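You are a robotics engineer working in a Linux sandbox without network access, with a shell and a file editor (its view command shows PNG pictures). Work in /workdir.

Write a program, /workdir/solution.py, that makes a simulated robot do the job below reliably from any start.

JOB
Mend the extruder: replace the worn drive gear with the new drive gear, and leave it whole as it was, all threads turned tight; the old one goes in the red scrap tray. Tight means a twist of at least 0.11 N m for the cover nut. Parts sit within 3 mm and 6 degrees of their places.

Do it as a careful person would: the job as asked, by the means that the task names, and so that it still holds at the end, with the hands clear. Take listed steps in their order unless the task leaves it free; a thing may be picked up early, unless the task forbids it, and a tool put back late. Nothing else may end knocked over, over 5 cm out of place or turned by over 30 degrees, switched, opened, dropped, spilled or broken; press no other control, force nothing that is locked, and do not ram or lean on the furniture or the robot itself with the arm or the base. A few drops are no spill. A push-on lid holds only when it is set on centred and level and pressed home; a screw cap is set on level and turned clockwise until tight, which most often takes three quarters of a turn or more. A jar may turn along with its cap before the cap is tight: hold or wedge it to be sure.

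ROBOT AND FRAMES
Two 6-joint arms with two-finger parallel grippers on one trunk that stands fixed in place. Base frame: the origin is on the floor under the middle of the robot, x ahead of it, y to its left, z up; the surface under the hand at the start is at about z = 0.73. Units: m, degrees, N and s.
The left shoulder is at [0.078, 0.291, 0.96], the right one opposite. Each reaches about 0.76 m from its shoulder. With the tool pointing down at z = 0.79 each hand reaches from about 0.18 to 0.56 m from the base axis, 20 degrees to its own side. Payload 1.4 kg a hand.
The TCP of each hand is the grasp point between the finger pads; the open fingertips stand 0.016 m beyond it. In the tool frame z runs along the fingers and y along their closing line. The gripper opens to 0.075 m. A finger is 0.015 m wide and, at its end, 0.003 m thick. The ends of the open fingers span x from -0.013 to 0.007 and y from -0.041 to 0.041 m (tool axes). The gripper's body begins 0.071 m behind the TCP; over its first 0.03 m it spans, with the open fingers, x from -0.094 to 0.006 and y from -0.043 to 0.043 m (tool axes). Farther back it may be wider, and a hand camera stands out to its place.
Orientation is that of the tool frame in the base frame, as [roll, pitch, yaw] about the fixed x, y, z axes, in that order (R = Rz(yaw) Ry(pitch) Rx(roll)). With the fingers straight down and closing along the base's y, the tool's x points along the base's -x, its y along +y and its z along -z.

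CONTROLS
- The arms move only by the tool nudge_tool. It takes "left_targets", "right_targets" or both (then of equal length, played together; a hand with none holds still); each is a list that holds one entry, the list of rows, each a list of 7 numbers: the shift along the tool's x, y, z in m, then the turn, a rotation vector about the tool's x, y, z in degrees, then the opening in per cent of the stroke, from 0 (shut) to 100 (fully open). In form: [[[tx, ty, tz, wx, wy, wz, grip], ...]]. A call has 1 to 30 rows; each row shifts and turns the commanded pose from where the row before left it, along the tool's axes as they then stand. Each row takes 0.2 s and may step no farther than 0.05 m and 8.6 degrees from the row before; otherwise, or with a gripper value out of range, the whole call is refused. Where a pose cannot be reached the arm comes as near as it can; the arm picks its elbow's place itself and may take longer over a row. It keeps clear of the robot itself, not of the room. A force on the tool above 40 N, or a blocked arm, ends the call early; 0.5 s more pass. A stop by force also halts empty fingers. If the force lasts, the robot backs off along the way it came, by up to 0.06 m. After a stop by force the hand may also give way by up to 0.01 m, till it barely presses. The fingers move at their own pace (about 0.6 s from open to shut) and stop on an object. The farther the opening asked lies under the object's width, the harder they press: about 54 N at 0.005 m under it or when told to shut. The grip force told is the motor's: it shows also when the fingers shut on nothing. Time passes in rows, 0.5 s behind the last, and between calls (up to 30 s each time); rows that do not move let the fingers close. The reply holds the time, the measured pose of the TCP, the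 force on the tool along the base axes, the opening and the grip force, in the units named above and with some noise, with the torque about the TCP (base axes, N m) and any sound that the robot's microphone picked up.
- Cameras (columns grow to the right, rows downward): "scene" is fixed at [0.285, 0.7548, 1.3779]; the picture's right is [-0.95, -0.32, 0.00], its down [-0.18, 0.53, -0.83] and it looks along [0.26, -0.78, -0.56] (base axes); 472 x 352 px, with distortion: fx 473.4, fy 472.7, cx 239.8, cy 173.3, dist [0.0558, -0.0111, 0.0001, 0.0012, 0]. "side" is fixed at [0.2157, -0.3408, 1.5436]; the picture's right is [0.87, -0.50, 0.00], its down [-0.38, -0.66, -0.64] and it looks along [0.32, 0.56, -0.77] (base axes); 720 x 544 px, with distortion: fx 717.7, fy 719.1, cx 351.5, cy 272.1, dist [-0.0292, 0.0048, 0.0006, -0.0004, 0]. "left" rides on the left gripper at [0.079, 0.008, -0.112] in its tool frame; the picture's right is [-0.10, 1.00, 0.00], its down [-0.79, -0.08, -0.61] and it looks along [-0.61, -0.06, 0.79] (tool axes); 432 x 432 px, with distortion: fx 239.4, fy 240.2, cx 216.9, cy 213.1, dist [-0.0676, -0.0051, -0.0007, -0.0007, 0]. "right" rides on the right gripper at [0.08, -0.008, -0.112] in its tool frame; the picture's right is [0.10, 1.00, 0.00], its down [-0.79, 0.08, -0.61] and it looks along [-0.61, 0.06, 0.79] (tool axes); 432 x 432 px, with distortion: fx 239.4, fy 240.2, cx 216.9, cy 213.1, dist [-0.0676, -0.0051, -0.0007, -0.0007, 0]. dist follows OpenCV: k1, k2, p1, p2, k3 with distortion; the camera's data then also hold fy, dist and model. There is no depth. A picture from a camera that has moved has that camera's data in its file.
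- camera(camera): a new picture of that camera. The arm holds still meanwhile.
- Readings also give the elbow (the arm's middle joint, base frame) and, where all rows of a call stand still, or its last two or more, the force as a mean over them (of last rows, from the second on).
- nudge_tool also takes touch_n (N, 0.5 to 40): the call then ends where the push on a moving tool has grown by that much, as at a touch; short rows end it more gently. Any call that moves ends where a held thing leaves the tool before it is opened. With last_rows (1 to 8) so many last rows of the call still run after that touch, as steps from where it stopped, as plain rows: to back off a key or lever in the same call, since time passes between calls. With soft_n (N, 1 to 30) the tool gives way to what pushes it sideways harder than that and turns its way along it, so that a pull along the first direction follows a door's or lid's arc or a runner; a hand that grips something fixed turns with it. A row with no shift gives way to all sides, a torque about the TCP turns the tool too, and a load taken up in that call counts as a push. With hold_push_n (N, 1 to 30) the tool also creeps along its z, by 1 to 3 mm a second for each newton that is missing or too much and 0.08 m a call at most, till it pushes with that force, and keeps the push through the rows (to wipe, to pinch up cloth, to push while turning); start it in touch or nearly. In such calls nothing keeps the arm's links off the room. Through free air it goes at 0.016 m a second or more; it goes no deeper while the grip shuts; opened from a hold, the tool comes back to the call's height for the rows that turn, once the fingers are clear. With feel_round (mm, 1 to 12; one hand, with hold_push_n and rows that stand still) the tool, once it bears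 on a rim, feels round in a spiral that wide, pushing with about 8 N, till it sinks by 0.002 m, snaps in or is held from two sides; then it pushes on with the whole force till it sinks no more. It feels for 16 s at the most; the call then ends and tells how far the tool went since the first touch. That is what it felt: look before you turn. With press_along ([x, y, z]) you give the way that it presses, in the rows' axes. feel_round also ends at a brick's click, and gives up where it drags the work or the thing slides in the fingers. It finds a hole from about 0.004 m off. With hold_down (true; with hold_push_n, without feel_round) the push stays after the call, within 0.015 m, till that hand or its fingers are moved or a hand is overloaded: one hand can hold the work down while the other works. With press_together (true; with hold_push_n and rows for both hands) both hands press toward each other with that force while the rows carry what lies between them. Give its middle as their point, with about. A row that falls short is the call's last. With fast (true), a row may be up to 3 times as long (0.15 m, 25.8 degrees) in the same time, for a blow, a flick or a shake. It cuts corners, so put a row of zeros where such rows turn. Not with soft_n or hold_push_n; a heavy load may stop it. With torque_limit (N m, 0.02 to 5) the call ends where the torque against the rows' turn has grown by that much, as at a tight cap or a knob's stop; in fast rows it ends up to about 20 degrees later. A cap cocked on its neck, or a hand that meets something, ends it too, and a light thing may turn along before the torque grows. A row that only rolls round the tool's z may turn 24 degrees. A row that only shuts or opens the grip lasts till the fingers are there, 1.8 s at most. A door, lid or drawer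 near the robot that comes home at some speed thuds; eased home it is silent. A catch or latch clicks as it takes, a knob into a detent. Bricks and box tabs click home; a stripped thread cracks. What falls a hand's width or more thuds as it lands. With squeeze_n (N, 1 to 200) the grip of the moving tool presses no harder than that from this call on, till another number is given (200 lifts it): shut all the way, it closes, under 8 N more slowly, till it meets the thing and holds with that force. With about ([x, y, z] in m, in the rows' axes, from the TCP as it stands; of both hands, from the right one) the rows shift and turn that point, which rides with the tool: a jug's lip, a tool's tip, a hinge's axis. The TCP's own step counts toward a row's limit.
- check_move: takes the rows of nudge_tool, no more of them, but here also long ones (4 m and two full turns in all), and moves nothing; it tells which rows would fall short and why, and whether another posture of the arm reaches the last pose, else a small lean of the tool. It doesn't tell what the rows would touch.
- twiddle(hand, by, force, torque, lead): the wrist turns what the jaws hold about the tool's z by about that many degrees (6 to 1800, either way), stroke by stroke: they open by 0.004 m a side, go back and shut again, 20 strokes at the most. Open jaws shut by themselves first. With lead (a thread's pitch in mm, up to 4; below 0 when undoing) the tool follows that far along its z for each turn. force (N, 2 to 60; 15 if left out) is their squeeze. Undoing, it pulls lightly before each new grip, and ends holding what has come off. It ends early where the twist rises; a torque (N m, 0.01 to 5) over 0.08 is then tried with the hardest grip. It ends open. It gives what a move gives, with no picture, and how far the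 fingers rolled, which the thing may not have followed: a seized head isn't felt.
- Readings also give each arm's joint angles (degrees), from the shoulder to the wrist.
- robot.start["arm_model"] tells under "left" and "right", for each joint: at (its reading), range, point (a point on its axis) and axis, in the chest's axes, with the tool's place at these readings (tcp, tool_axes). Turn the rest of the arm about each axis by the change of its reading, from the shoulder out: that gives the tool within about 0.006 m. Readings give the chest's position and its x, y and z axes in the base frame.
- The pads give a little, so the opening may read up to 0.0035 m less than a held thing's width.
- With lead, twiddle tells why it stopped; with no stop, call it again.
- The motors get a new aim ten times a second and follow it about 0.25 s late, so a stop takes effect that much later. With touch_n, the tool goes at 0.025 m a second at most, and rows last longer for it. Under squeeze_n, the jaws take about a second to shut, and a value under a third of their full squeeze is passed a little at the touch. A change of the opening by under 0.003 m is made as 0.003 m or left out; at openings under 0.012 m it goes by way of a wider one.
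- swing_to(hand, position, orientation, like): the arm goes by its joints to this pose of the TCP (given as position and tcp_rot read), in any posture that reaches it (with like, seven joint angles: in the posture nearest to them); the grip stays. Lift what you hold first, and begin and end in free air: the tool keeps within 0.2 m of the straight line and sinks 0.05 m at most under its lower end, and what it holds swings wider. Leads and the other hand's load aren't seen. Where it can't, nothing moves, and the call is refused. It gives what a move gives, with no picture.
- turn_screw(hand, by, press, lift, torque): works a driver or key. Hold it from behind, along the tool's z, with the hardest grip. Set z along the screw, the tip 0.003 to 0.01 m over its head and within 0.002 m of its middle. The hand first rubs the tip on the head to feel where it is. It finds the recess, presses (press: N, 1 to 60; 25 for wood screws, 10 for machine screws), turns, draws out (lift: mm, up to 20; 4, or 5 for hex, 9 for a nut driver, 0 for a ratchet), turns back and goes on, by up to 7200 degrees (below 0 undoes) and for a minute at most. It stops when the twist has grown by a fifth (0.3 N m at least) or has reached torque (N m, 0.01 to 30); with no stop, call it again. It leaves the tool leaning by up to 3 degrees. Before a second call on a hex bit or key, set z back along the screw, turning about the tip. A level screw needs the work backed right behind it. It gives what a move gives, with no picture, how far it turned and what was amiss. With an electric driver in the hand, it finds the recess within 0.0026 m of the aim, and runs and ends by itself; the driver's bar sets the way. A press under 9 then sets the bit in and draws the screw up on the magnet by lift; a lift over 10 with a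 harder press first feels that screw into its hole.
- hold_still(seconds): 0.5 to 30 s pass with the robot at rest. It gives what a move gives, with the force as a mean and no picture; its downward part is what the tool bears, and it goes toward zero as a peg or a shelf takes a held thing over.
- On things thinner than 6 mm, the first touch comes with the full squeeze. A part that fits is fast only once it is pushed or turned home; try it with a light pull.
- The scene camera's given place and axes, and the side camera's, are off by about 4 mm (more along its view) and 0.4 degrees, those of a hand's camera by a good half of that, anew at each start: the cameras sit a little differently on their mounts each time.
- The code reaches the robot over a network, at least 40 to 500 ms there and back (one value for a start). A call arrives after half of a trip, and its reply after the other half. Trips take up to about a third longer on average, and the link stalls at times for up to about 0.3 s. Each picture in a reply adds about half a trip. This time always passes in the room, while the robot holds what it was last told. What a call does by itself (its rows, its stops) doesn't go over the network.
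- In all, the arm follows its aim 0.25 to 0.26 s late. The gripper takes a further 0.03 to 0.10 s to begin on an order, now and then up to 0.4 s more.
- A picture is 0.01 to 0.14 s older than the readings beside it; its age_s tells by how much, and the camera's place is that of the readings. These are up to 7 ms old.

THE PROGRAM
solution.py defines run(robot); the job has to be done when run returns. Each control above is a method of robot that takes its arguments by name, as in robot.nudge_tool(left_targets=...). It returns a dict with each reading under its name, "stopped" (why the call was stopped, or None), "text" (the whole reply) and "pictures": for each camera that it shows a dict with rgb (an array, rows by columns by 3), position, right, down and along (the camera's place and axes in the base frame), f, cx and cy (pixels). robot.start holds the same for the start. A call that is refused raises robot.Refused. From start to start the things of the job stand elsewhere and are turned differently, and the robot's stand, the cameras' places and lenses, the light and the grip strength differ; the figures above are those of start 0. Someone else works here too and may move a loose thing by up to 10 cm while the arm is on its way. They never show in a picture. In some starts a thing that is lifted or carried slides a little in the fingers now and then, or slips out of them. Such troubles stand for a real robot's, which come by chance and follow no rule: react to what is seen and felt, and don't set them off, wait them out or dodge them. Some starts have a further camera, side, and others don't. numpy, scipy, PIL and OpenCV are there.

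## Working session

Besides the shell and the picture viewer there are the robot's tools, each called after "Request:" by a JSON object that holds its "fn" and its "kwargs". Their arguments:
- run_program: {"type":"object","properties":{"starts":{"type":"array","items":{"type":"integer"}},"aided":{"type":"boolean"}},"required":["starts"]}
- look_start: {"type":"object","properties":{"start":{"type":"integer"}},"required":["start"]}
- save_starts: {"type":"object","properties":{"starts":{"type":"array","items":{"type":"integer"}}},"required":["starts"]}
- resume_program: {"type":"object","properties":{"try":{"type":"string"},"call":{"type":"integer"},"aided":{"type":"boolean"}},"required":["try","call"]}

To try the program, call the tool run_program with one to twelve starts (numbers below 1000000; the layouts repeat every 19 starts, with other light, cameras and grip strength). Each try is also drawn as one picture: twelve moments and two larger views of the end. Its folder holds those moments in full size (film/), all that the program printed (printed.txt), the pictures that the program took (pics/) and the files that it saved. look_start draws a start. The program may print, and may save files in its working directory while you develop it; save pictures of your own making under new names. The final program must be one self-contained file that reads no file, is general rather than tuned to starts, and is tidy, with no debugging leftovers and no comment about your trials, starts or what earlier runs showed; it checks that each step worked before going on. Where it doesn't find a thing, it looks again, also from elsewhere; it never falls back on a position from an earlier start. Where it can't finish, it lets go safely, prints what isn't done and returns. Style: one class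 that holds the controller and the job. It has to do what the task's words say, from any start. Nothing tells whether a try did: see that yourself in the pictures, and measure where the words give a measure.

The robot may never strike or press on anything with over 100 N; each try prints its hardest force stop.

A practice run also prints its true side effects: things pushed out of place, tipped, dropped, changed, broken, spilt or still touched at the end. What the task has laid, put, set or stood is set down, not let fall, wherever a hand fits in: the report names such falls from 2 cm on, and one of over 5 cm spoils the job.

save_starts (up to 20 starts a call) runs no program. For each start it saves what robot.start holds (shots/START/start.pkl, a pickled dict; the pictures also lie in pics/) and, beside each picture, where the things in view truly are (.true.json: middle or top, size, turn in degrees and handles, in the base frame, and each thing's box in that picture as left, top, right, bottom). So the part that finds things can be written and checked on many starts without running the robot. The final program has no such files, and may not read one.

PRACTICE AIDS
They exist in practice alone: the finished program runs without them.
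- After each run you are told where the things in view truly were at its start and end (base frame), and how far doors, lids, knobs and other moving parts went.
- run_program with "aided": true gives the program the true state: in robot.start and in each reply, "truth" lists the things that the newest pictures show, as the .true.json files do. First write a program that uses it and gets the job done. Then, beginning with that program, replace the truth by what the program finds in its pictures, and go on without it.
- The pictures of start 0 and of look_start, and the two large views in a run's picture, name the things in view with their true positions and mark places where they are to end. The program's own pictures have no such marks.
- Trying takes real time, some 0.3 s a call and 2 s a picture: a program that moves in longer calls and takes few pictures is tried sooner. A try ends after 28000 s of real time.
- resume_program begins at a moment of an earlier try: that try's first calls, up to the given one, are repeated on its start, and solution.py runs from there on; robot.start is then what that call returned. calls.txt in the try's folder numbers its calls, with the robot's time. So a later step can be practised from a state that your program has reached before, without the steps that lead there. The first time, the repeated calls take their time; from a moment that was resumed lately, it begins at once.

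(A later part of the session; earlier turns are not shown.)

Request:
{"fn": "run_program", "kwargs": {"starts": [91,92,93,94,95,96,97,98,99,100,101,102], "aided": true}}

```text
start 91: the program ran to its end; ended at 1018 s after 367 calls; force stops 0; side effects: none; picture: runs/051_start91/film.png
truly, at the start (base frame, m): new drive gear middle [0.438, 0.077, 0.747], turned 162.0 degrees; extruder cover middle [0.525, 0.08, 0.804], turned -90.0 degrees; cover nut middle [0.525, 0.115, 0.815], turned -90.0 degrees; cover nut middle [0.525, 0.045, 0.815], turned -90.0 degrees; feed wheel middle [0.525, 0.08, 0.819], turned -90.0 degrees; red scrap tray top [0.57, -0.067, 0.743], turned 121.0 degrees; scrap tray middle [0.57, -0.067, 0.75], turned 121.0 degrees; extruder body middle [0.525, 0.08, 0.78], turned -90.0 degrees; printer repair board middle [0.535, 0.08, 0.741], turned -90.0 degrees
truly, at the end (base frame, m): new drive gear middle [0.525, 0.08, 0.791], turned 130.0 degrees; extruder cover middle [0.525, 0.081, 0.804], turned -90.0 degrees; cover nut middle [0.526, 0.115, 0.815], turned -117.0 degrees; cover nut middle [0.524, 0.045, 0.815], turned -124.0 degrees; feed wheel middle [0.525, 0.08, 0.819], turned -92.0 degrees; worn drive gear middle [0.566, -0.06, 0.751], turned -36.0 degrees; red scrap tray top [0.57, -0.067, 0.743], turned 121.0 degrees; extruder body middle [0.525, 0.08, 0.78], turned -91.0 degrees; printer repair board middle [0.535, 0.08, 0.741], turned -90.0 degrees; scrap tray middle [0.57, -0.067, 0.75], turned 121.0 degrees; extruder leaflet middle [0.856, -0.001, 0.863], turned -94.0 degrees; yellow bench cloth middle [0.606, -0.383, 0.749], its own corners [[0.542, -0.316, 0.739], [0.591, -0.387,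 0.73], [0.579, -0.429, 0.742], [0.66, -0.312, 0.731]], 25% lying open
The drops are planned at [np.int64(2), np.int64(8), np.int64(9)]
The drop of cover nut 1 at call 59 row 11 of 18
Trying again: the cover nut 1 is not where it should be.
The drop of cover nut 1 at call 179 row 6 of 16
Trying again: the cover nut 1 is not where it should be.
The drop of cover nut 2 at call 236 row 13 of 19
Trying again: the cover nut 2 is not where it should be.
Trying again: the cover nut 2 is not where it should be.
Trying again: the cover nut 2 is not where it should be.
The extruder is mended.
cpu 142.707366128 clock 1017.6

start 92: the program ran to its end; ended at 932 s after 323 calls; force stops 0; side effects: none; picture: runs/051_start92/film.png
truly, at the start (base frame, m): new drive gear middle [0.437, -0.138, 0.747], turned -118.0 degrees; extruder cover middle [0.525, 0.08, 0.804], turned -90.0 degrees; cover nut middle [0.525, 0.115, 0.815], turned -90.0 degrees; cover nut middle [0.525, 0.045, 0.815], turned -90.0 degrees; feed wheel middle [0.525, 0.08, 0.819], turned -90.0 degrees; red scrap tray top [0.575, -0.12, 0.743], turned -90.0 degrees; extruder body middle [0.525, 0.08, 0.78], turned -90.0 degrees; printer repair board middle [0.535, 0.08, 0.741], turned -90.0 degrees; scrap tray middle [0.575, -0.12, 0.75], turned -90.0 degrees; yellow bench cloth middle [0.606, -0.383, 0.749], its own corners [[0.542, -0.316, 0.739], [0.591, -0.387, 0.73], [0.579, -0.429, 0.742], [0.66, -0.312, 0.731]], 25% lying open
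truly, at the end (base frame, m): new drive gear middle [0.524, 0.081, 0.791], turned -159.0 degrees; extruder cover middle [0.525, 0.081, 0.804], turned -89.0 degrees; cover nut middle [0.525, 0.115, 0.815], turned -127.0 degrees; cover nut middle [0.525, 0.045, 0.815], turned -98.0 degrees; feed wheel middle [0.525, 0.08, 0.819], turned -101.0 degrees; worn drive gear middle [0.584, -0.108, 0.751], turned -39.0 degrees; red scrap tray top [0.575, -0.12, 0.743], turned -90.0 degrees; extruder body middle [0.525, 0.08, 0.78], turned -90.0 degrees; printer repair board middle [0.535, 0.08, 0.741], turned -90.0 degrees; scrap tray middle [0.575, -0.12, 0.75], turned -90.0 degrees; extruder leaflet middle [0.829, 0.064, 0.863], turned -80.0 degrees; yellow bench cloth middle [0.606, -0.383, 0.749], its own corners [[0.542, -0.316, 0.739], [0.591, -0.387, 0.73], [0.579, -0.429, 0.742], [0.66, -0.312, 0.731]], 25% lying open
The drops are planned at [np.int64(3), np.int64(4), np.int64(7)]
Trying again: the feed wheel is not where it should be.
The drop of cover nut 2 at call 93 row 8 of 20
Trying again: the cover nut 2 is not where it should be.
The drop of cover at call 103 row 8 of 18
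Trying again: the cover is not where it should be.
The drop of cover at call 167 row 6 of 15
Trying again: the cover is not where it should be.
The extruder is mended.
cpu 53.988178143 clock 931.4

start 93: the program ran to its end; ended at 608 s after 167 calls; force stops 0; side effects: ex worn was dropped, not set down; picture: runs/051_start93/film.png
truly, at the start (base frame, m): new drive gear middle [0.426, 0.0, 0.747], turned -109.0 degrees; extruder cover middle [0.525, 0.08, 0.804], turned -90.0 degrees; cover nut middle [0.525, 0.115, 0.815], turned -90.0 degrees; cover nut middle [0.525, 0.045, 0.815], turned -90.0 degrees; feed wheel middle [0.525, 0.08, 0.819], turned -90.0 degrees; red scrap tray top [0.575, -0.12, 0.743], turned -90.0 degrees; extruder body middle [0.525, 0.08, 0.78], turned -90.0 degrees; printer repair board middle [0.535, 0.08, 0.741], turned -90.0 degrees; scrap tray middle [0.575, -0.12, 0.75], turned -90.0 degrees
truly, at the end (base frame, m): new drive gear middle [0.426, 0.0, 0.747], turned -109.0 degrees; extruder cover middle [0.487, 0.231, 0.743], turned -11.0 degrees; cover nut middle [0.37, 0.139, 0.737], turned -103.0 degrees; cover nut middle [0.387, 0.155, 0.737], turned -114.0 degrees; feed wheel middle [0.487, -0.036, 0.745], turned -76.0 degrees; worn drive gear middle [0.522, 0.022, 0.747], turned -57.0 degrees; red scrap tray top [0.575, -0.12, 0.743], turned -90.0 degrees; extruder body middle [0.525, 0.08, 0.78], turned -89.0 degrees; printer repair board middle [0.535, 0.08, 0.741], turned -90.0 degrees; scrap tray middle [0.575, -0.12, 0.75], turned -90.0 degrees; extruder leaflet middle [0.802, 0.078, 0.863], turned -85.0 degrees; yellow bench cloth middle [0.606, -0.383, 0.749], its own corners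 [[0.542, -0.316, 0.739], [0.591, -0.387, 0.73], [0.579, -0.429, 0.742], [0.66, -0.312, 0.731]], 25% lying open
The drops are planned at [np.int64(3), np.int64(5), np.int64(6)]
The drop of cover nut 2 at call 91 row 8 of 20
Trying again: the cover nut 2 is not where it should be.
The drop of worn gear at call 121 row 4 of 10
Trying again: the worn gear is not where it should be.
Stopped: the worn gear is not to be found. Not done: scrap the worn gear, put on the new gear, put on the cover, put on the cover nut 1, put on the cover nut 2, put on the feed wheel
cpu 184.152153375 clock 607.6

start 94: the program ran to its end; ended at 1008 s after 391 calls; force stops 0; side effects: none; picture: runs/051_start94/film.png
truly, at the start (base frame, m): new drive gear middle [0.441, -0.117, 0.747], turned 177.0 degrees; extruder cover middle [0.525, 0.08, 0.804], turned -90.0 degrees; cover nut middle [0.525, 0.115, 0.815], turned -90.0 degrees; cover nut middle [0.525, 0.045, 0.815], turned -90.0 degrees; feed wheel middle [0.525, 0.08, 0.819], turned -90.0 degrees; red scrap tray top [0.543, -0.065, 0.743], turned -121.0 degrees; extruder body middle [0.525, 0.08, 0.78], turned -90.0 degrees; scrap tray middle [0.543, -0.065, 0.75], turned -121.0 degrees; printer repair board middle [0.535, 0.08, 0.741], turned -90.0 degrees
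truly, at the end (base frame, m): extruder cover middle [0.525, 0.081, 0.804], turned -90.0 degrees; cover nut middle [0.526, 0.115, 0.815], turned -82.0 degrees; cover nut middle [0.524, 0.045, 0.815], turned -131.0 degrees; feed wheel middle [0.367, 0.127, 0.736], turned 167.0 degrees; worn drive gear middle [0.554, -0.05, 0.751], turned -24.0 degrees; red scrap tray top [0.543, -0.065, 0.743], turned -121.0 degrees; extruder body middle [0.525, 0.08, 0.78], turned -91.0 degrees; printer repair board middle [0.535, 0.08, 0.741], turned -90.0 degrees; yellow bench cloth middle [0.606, -0.383, 0.749], its own corners [[0.542, -0.316, 0.739], [0.591, -0.387, 0.73], [0.579, -0.429, 0.742], [0.66, -0.312, 0.731]], 25% lying open
The drops are planned at [np.int64(6), np.int64(8), np.int64(10)]
The drop of new gear at call 148 row 9 of 17
Trying again: the new gear is not where it should be.
The drop of cover nut 1 at call 195 row 10 of 17
Trying again: the cover nut 1 is not where it should be.
The drop of feed wheel at call 326 row 12 of 18
Trying again: the feed wheel is not where it should be.
Trying again: the feed wheel lies the other way round.
Stopped: the feed wheel is not to be found. Not done: put on the feed wheel
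cpu 57.061961376 clock 1007.9

start 95: the program ran to its end; ended at 926 s after 342 calls; force stops 0; side effects: none; picture: runs/051_start95/film.png
truly, at the start (base frame, m): new drive gear middle [0.47, -0.035, 0.747], turned -105.0 degrees; extruder cover middle [0.525, 0.13, 0.804], turned -90.0 degrees; cover nut middle [0.525, 0.165, 0.815], turned -90.0 degrees; cover nut middle [0.525, 0.095, 0.815], turned -90.0 degrees; feed wheel middle [0.525, 0.13, 0.819], turned -90.0 degrees; red scrap tray top [0.577, -0.01, 0.743], turned 153.0 degrees; extruder body middle [0.525, 0.13, 0.78], turned -90.0 degrees; printer repair board middle [0.535, 0.13, 0.741], turned -90.0 degrees; scrap tray middle [0.577, -0.01, 0.75], turned 153.0 degrees
truly, at the end (base frame, m): new drive gear middle [0.525, 0.13, 0.791], turned -174.0 degrees; extruder cover middle [0.525, 0.131, 0.804], turned -90.0 degrees; cover nut middle [0.526, 0.165, 0.815], turned -160.0 degrees; cover nut middle [0.525, 0.095, 0.815], turned -172.0 degrees; feed wheel middle [0.525, 0.13, 0.819], turned -92.0 degrees; worn drive gear middle [0.578, 0.001, 0.751], turned -31.0 degrees; red scrap tray top [0.577, -0.01, 0.743], turned 152.0 degrees; extruder body middle [0.525, 0.13, 0.78], turned -91.0 degrees; printer repair board middle [0.535, 0.13, 0.741], turned -90.0 degrees; scrap tray middle [0.577, -0.01, 0.75], turned 152.0 degrees; extruder leaflet middle [0.806, 0.156, 0.863], turned -94.0 degrees; yellow bench cloth middle [0.606, -0.333, 0.749], its own corners [[0.542, -0.266, 0.739], [0.591, -0.337, 0.73], [0.579, -0.379, 0.742], [0.66, -0.262, 0.731]], 25% lying open
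The drops are planned at [np.int64(6), np.int64(8), np.int64(9)]
The drop of new gear at call 139 row 9 of 15
Trying again: the new gear is not where it should be.
The drop of cover nut 1 at call 196 row 8 of 17
Trying again: the cover nut 1 is not where it should be.
The drop of cover nut 2 at call 253 row 7 of 15
Trying again: the cover nut 2 is not where it should be.
The extruder is mended.
cpu 42.767799803 clock 925.4

start 96: the program ran to its end; ended at 857 s after 341 calls; force stops 0; side effects: none; picture: runs/051_start96/film.png
truly, at the start (base frame, m): new drive gear middle [0.443, -0.023, 0.747], turned 61.0 degrees; extruder cover middle [0.525, 0.18, 0.804], turned -90.0 degrees; cover nut middle [0.525, 0.215, 0.815], turned -90.0 degrees; cover nut middle [0.525, 0.145, 0.815], turned -90.0 degrees; feed wheel middle [0.525, 0.18, 0.819], turned -90.0 degrees; red scrap tray top [0.548, 0.059, 0.743], turned 156.0 degrees; extruder body middle [0.525, 0.18, 0.78], turned -90.0 degrees; printer repair board middle [0.535, 0.18, 0.741], turned -90.0 degrees; scrap tray middle [0.548, 0.059, 0.75], turned 156.0 degrees
truly, at the end (base frame, m): new drive gear middle [0.525, 0.18, 0.791], turned 11.0 degrees; extruder cover middle [0.525, 0.181, 0.804], turned -90.0 degrees; cover nut middle [0.526, 0.215, 0.815], turned -122.0 degrees; cover nut middle [0.524, 0.145, 0.815], turned -117.0 degrees; feed wheel middle [0.525, 0.18, 0.819], turned -92.0 degrees; worn drive gear middle [0.541, 0.068, 0.751], turned -19.0 degrees; red scrap tray top [0.548, 0.059, 0.743], turned 156.0 degrees; extruder body middle [0.525, 0.18, 0.78], turned -91.0 degrees; printer repair board middle [0.535, 0.18, 0.741], turned -90.0 degrees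; scrap tray middle [0.548, 0.059, 0.75], turned 156.0 degrees; extruder leaflet middle [0.785, 0.111, 0.863], turned -86.0 degrees; yellow bench cloth middle [0.606, -0.283, 0.749], its own corners [[0.542, -0.216, 0.739], [0.591, -0.287, 0.73], [0.579, -0.329, 0.742], [0.66, -0.212, 0.731]], 25% lying open
The drops are planned at [np.int64(2), np.int64(3), np.int64(4)]
The drop of cover nut 1 at call 56 row 12 of 18
Trying again: the cover nut 1 is not where it should be.
The drop of cover nut 2 at call 84 row 13 of 19
Trying again: the cover nut 2 is not where it should be.
The drop of cover at call 96 row 10 of 19
Trying again: the cover is not where it should be.
The extruder is mended.
cpu 51.203245745 clock 856.7

start 97: the program ran to its end; ended at 855 s after 332 calls; force stops 2, the hardest at 41 N; side effects: none; picture: runs/051_start97/film.png
truly, at the start (base frame, m): new drive gear middle [0.468, 0.091, 0.747], turned -175.0 degrees; extruder cover middle [0.525, 0.18, 0.804], turned -90.0 degrees; cover nut middle [0.525, 0.215, 0.815], turned -90.0 degrees; cover nut middle [0.525, 0.145, 0.815], turned -90.0 degrees; feed wheel middle [0.525, 0.18, 0.819], turned -90.0 degrees; red scrap tray top [0.546, 0.044, 0.743], turned -175.0 degrees; extruder body middle [0.525, 0.18, 0.78], turned -90.0 degrees; scrap tray middle [0.546, 0.044, 0.75], turned -175.0 degrees; printer repair board middle [0.535, 0.18, 0.741], turned -90.0 degrees
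truly, at the end (base frame, m): extruder cover middle [0.525, 0.18, 0.804], turned -92.0 degrees; cover nut middle [0.526, 0.215, 0.815], turned -117.0 degrees; cover nut middle [0.524, 0.145, 0.815], turned -117.0 degrees; feed wheel middle [0.409, 0.271, 0.743], turned -54.0 degrees; worn drive gear middle [0.538, 0.051, 0.751], turned 12.0 degrees; red scrap tray top [0.546, 0.044, 0.743], turned -175.0 degrees; extruder body middle [0.525, 0.18, 0.78], turned -91.0 degrees; printer repair board middle [0.535, 0.18, 0.741], turned -90.0 degrees; scrap tray middle [0.546, 0.044, 0.75], turned -175.0 degrees; yellow bench cloth middle [0.606, -0.283, 0.749], its own corners [[0.542, -0.216, 0.739], [0.591, -0.287, 0.73], [0.579, -0.329, 0.742], [0.66, -0.212, 0.731]], 25% lying open; extruder leaflet middle [0.805, 0.18, 0.863], turned -80.0 degrees; pink screen cloth middle [0.605, 0.613, 0.751], its own corners [[0.566, 0.701, 0.732], [0.589, 0.61, 0.731], [0.641, 0.547, 0.731], [0.622, 0.645, 0.78]], 20% lying open
The drops are planned at [np.int64(1), np.int64(7), np.int64(10)]
The drop of feed wheel at call 25 row 7 of 18
Trying again: the feed wheel is not where it should be.
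The drop of cover at call 170 row 8 of 17
Trying again: the cover is not where it should be.
Trying again: the feed wheel is not where it should be.
Trying again: the feed wheel is not where it should be.
Stopped: the feed wheel is not to be found. Not done: put on the feed wheel
cpu 57.187017021 clock 855.3

start 98: the program ran to its end; ended at 677 s after 183 calls; force stops 0; side effects: none; picture: runs/051_start98/film.png
truly, at the start (base frame, m): new drive gear middle [0.462, 0.046, 0.747], turned 175.0 degrees; extruder cover middle [0.525, 0.08, 0.804], turned -90.0 degrees; cover nut middle [0.525, 0.115, 0.815], turned -90.0 degrees; cover nut middle [0.525, 0.045, 0.815], turned -90.0 degrees; feed wheel middle [0.525, 0.08, 0.819], turned -90.0 degrees; red scrap tray top [0.559, -0.099, 0.743], turned 21.0 degrees; scrap tray middle [0.559, -0.099, 0.75], turned 21.0 degrees; extruder body middle [0.525, 0.08, 0.78], turned -90.0 degrees; printer repair board middle [0.535, 0.08, 0.741], turned -90.0 degrees
truly, at the end (base frame, m): new drive gear middle [0.462, 0.046, 0.747], turned 175.0 degrees; extruder cover middle [0.489, 0.231, 0.743], turned -10.0 degrees; cover nut middle [0.37, 0.14, 0.737], turned -101.0 degrees; cover nut middle [0.369, 0.213, 0.737], turned -87.0 degrees; feed wheel middle [0.473, -0.038, 0.745], turned -67.0 degrees; worn drive gear middle [0.516, 0.059, 0.801], turned 14.0 degrees; red scrap tray top [0.559, -0.099, 0.743], turned 21.0 degrees; scrap tray middle [0.559, -0.099, 0.75], turned 21.0 degrees; extruder body middle [0.525, 0.08, 0.78], turned -90.0 degrees; printer repair board middle [0.535, 0.08, 0.741], turned -90.0 degrees; yellow bench cloth middle [0.606, -0.383, 0.749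], its own corners [[0.542, -0.316, 0.739], [0.591, -0.387, 0.73], [0.579, -0.429, 0.742], [0.66, -0.312, 0.731]], 25% lying open; extruder leaflet middle [0.783, 0.101, 0.863], turned -92.0 degrees
The drops are planned at [np.int64(3), np.int64(5), np.int64(10)]
The drop of cover nut 2 at call 94 row 12 of 20
Trying again: the cover nut 2 is not where it should be.
The drop of worn gear at call 120 row 4 of 11
Trying again: the worn gear is not where it should be.
Trying again: the worn gear is not where it should be.
Stopped: the worn gear is not to be found. Not done: scrap the worn gear, put on the new gear, put on the cover, put on the cover nut 1, put on the cover nut 2, put on the feed wheel
cpu 209.415769606 clock 676.8

start 99: the program ran to its end; ended at 991 s after 393 calls; force stops 0; side effects: none; picture: runs/051_start99/film.png
truly, at the start (base frame, m): new drive gear middle [0.396, 0.028, 0.737], turned -93.0 degrees; extruder cover middle [0.525, 0.08, 0.804], turned -90.0 degrees; cover nut middle [0.525, 0.115, 0.815], turned -90.0 degrees; cover nut middle [0.525, 0.045, 0.815], turned -90.0 degrees; feed wheel middle [0.525, 0.08, 0.819], turned -90.0 degrees; red scrap tray top [0.595, -0.041, 0.743], turned -101.0 degrees; extruder body middle [0.525, 0.08, 0.78], turned -90.0 degrees; printer repair board middle [0.535, 0.08, 0.741], turned -90.0 degrees; scrap tray middle [0.595, -0.041, 0.75], turned -101.0 degrees
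truly, at the end (base frame, m): new drive gear middle [0.525, 0.08, 0.791], turned 56.0 degrees; extruder cover middle [0.526, 0.081, 0.804], turned 89.0 degrees; cover nut middle [0.526, 0.115, 0.815], turned -118.0 degrees; cover nut middle [0.524, 0.045, 0.815], turned -131.0 degrees; feed wheel middle [0.525, 0.08, 0.819], turned -92.0 degrees; worn drive gear middle [0.603, -0.026, 0.751], turned -117.0 degrees; red scrap tray top [0.595, -0.041, 0.743], turned -101.0 degrees; extruder body middle [0.525, 0.08, 0.78], turned -91.0 degrees; printer repair board middle [0.535, 0.08, 0.741], turned -90.0 degrees; scrap tray middle [0.595, -0.041, 0.75], turned -101.0 degrees; extruder leaflet middle [0.78, 0.08, 0.863], turned -90.0 degrees; yellow bench cloth middle [0.606, -0.383, 0.749], its own corners [[0.542, -0.316, 0.739], [0.591, -0.387, 0.73], [0.579, -0.429, 0.742], [0.66, -0.312, 0.731]], 25% lying open
The drops are planned at [np.int64(4), np.int64(5), np.int64(6)]
The drop of cover at call 113 row 5 of 17
Trying again: the cover is not where it should be.
The drop of worn gear at call 130 row 5 of 12
Trying again: the worn gear is not where it should be.
The drop of new gear at call 171 row 10 of 25
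Trying again: the new gear is not where it should be.
The extruder is mended.
cpu 86.364269132 clock 991.5

start 100: the program ran to its end; ended at 1072 s after 354 calls; force stops 0; side effects: none; picture: runs/051_start100/film.png
truly, at the start (base frame, m): new drive gear middle [0.425, 0.019, 0.747], turned -55.0 degrees; extruder cover middle [0.525, 0.18, 0.804], turned -90.0 degrees; cover nut middle [0.525, 0.215, 0.815], turned -90.0 degrees; cover nut middle [0.525, 0.145, 0.815], turned -90.0 degrees; feed wheel middle [0.525, 0.18, 0.819], turned -90.0 degrees; red scrap tray top [0.575, -0.02, 0.743], turned -90.0 degrees; extruder body middle [0.525, 0.18, 0.78], turned -90.0 degrees; printer repair board middle [0.535, 0.18, 0.741], turned -90.0 degrees; scrap tray middle [0.575, -0.02, 0.75], turned -90.0 degrees
truly, at the end (base frame, m): new drive gear middle [0.525, 0.18, 0.791], turned -107.0 degrees; extruder cover middle [0.525, 0.181, 0.804], turned -90.0 degrees; cover nut middle [0.526, 0.215, 0.815], turned -119.0 degrees; cover nut middle [0.524, 0.145, 0.815], turned -122.0 degrees; feed wheel middle [0.525, 0.18, 0.819], turned -92.0 degrees; worn drive gear middle [0.579, -0.004, 0.751], turned -45.0 degrees; red scrap tray top [0.575, -0.02, 0.743], turned -90.0 degrees; extruder body middle [0.525, 0.18, 0.78], turned -91.0 degrees; printer repair board middle [0.535, 0.18, 0.741], turned -90.0 degrees; scrap tray middle [0.575, -0.02, 0.75], turned -90.0 degrees; extruder leaflet middle [0.811, 0.222, 0.863], turned -92.0 degrees; yellow bench cloth middle [0.606, -0.283, 0.749], its own corners [[0.542, -0.216, 0.739], [0.591, -0.287, 0.73], [0.579, -0.329, 0.742], [0.66, -0.212, 0.731]], 25% lying open
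The drops are planned at [np.int64(5), np.int64(6), np.int64(8)]
The drop of worn gear at call 113 row 6 of 16
Trying again: the worn gear is not where it should be.
The drop of new gear at call 151 row 7 of 16
Trying again: the new gear is not where it should be.
Trying again: the cover is not where it should be.
The drop of cover nut 1 at call 228 row 8 of 16
Trying again: the cover nut 1 is not where it should be.
The extruder is mended.
cpu 79.394194008 clock 1072.1

start 101: the program ran to its end; ended at 868 s after 344 calls; force stops 0; side effects: none; picture: runs/051_start101/film.png
truly, at the start (base frame, m): new drive gear middle [0.395, 0.014, 0.737], turned 88.0 degrees; extruder cover middle [0.525, 0.08, 0.804], turned -90.0 degrees; cover nut middle [0.525, 0.115, 0.815], turned -90.0 degrees; cover nut middle [0.525, 0.045, 0.815], turned -90.0 degrees; feed wheel middle [0.525, 0.08, 0.819], turned -90.0 degrees; red scrap tray top [0.575, -0.12, 0.743], turned -90.0 degrees; extruder body middle [0.525, 0.08, 0.78], turned -90.0 degrees; printer repair board middle [0.535, 0.08, 0.741], turned -90.0 degrees; scrap tray middle [0.575, -0.12, 0.75], turned -90.0 degrees
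truly, at the end (base frame, m): new drive gear middle [0.525, 0.08, 0.791], turned -1.0 degrees; extruder cover middle [0.525, 0.08, 0.804], turned -90.0 degrees; cover nut middle [0.526, 0.115, 0.815], turned -116.0 degrees; cover nut middle [0.524, 0.045, 0.815], turned -124.0 degrees; feed wheel middle [0.525, 0.08, 0.819], turned -100.0 degrees; worn drive gear middle [0.59, -0.108, 0.751], turned -40.0 degrees; red scrap tray top [0.575, -0.12, 0.743], turned -90.0 degrees; extruder body middle [0.525, 0.08, 0.78], turned -91.0 degrees; printer repair board middle [0.535, 0.08, 0.741], turned -90.0 degrees; scrap tray middle [0.575, -0.12, 0.75], turned -90.0 degrees; extruder leaflet middle [0.842, 0.042, 0.863], turned -83.0 degrees; yellow bench cloth middle [0.606, -0.383, 0.749], its own corners [[0.542, -0.316, 0.739], [0.591, -0.387, 0.73], [0.579, -0.429, 0.742], [0.66, -0.312, 0.731]], 25% lying open
The drops are planned at [np.int64(4), np.int64(8), np.int64(10)]
The drop of cover at call 114 row 9 of 17
Trying again: the cover is not where it should be.
The drop of cover nut 1 at call 200 row 7 of 16
Trying again: the cover nut 1 is not where it should be.
The drop of feed wheel at call 314 row 4 of 14
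Trying again: the feed wheel is not where it should be.
The extruder is mended.
cpu 46.872075883 clock 868.2

start 102: the program ran to its end; ended at 977 s after 310 calls; force stops 0; side effects: none; picture: runs/051_start102/film.png
truly, at the start (base frame, m): new drive gear middle [0.455, 0.189, 0.747], turned -66.0 degrees; extruder cover middle [0.525, 0.13, 0.804], turned -90.0 degrees; cover nut middle [0.525, 0.165, 0.815], turned -90.0 degrees; cover nut middle [0.525, 0.095, 0.815], turned -90.0 degrees; feed wheel middle [0.525, 0.13, 0.819], turned -90.0 degrees; red scrap tray top [0.572, 0.005, 0.743], turned -117.0 degrees; extruder body middle [0.525, 0.13, 0.78], turned -90.0 degrees; printer repair board middle [0.535, 0.13, 0.741], turned -90.0 degrees; scrap tray middle [0.572, 0.005, 0.75], turned -117.0 degrees
truly, at the end (base frame, m): new drive gear middle [0.525, 0.13, 0.791], turned -159.0 degrees; extruder cover middle [0.525, 0.131, 0.804], turned -91.0 degrees; cover nut middle [0.526, 0.165, 0.815], turned -123.0 degrees; cover nut middle [0.374, 0.185, 0.741], turned 8.0 degrees; feed wheel middle [0.468, 0.245, 0.745], turned -42.0 degrees; worn drive gear middle [0.575, 0.019, 0.751], turned -26.0 degrees; red scrap tray top [0.572, 0.005, 0.743], turned -117.0 degrees; extruder body middle [0.525, 0.13, 0.78], turned -91.0 degrees; printer repair board middle [0.535, 0.13, 0.741], turned -90.0 degrees; scrap tray middle [0.572, 0.005, 0.75], turned -117.0 degrees; extruder leaflet middle [0.779, 0.236, 0.863], turned -93.0 degrees; yellow bench cloth middle [0.606, -0.333, 0.749], its own corners [[0.542, -0.266, 0.739], [0.591, -0.337, 0.73], [0.579, -0.379, 0.742], [0.66, -0.262, 0.731]], 25% lying open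; pink screen cloth middle [0.605, 0.563, 0.751], its own corners [[0.566, 0.651, 0.732], [0.589, 0.56, 0.731], [0.641, 0.497, 0.731], [0.622, 0.595, 0.78]], 20% lying open
The drops are planned at [np.int64(1), np.int64(3), np.int64(7)]
The drop of feed wheel at call 27 row 7 of 15
Trying again: the feed wheel is not where it should be.
The drop of cover nut 2 at call 89 row 8 of 19
Trying again: the cover nut 2 is not where it should be.
The drop of cover at call 170 row 7 of 16
Trying again: the cover is not where it should be.
Stopped: the cover nut 2 is out of reach. Not done: put on the cover nut 2, put on the feed wheel
cpu 154.416815963 clock 976.8
```

```bash
cd /workdir; ls; wc mender.py; ls runs | tail -30
```

```text
F.sed
__pycache__
build.py
core.py
dev.py
devj.py
e2.py
e3.py
e4.py
e5.py
e6.py
e7.py
e_tmp.py
ed.py
edit1.py
harness.py
kin.py
lg.py
m1.py
m2.py
m3.py
m4.py
m5.py
mender.py
mender_v036.py
mender_v040.py
mender_v046.py
mender_v050.py
mender_v051.py
mender_v1.py
mender_v2.py
mender_v3.py
mender_v4.py
mont.py
off.py
pics
probe.py
runs
shots
show.py
sm.py
solution.py
start0
t1.py
t10.py
t11.py
t12.py
t13.py
t14.py
t15.py
t16.py
t2.py
t3.py
t4.py
t5.py
t6.py
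t7.py
t8.py
t9.py
tail.py
tr.sh
u1.py
u10.py
u11.py
u12.py
u2.py
u3.py
u4.py
u5.py
u6.py
u7.py
u8.py
u9.py
v1.py
v2.py
vis.py
w1.py
w10.pkl
w10.py
w11.pkl
w11.py
w12.py
w2.py
w3.py
w4.py
w5.py
w6.py
w7.py
w8.py
w9.py
x1.py
x2.py
x3.pkl
x3.py
x4.pkl
x4.py
x5.py
y1.py
y2.pkl
y2.py
y3.py
y4.py
y5.py
y6.py
y7.py
y8.py
y9.py
z1.py
z2.py
z3.py
z4.py
z5.pkl
z5.py
z6.py
z7.pkl
z7.py
 1518 10337 84935 mender.py
046_start76
046_start77
046_start78
047_start79
047_start80
047_start81
047_start82
047_start83
047_start84
047_start85
047_start86
047_start87
047_start88
047_start89
047_start90
048_start84
049_start84
050_start83
051_start100
051_start101
051_start102
051_start91
051_start92
051_start93
051_start94
051_start95
051_start96
051_start97
051_start98
051_start99
```

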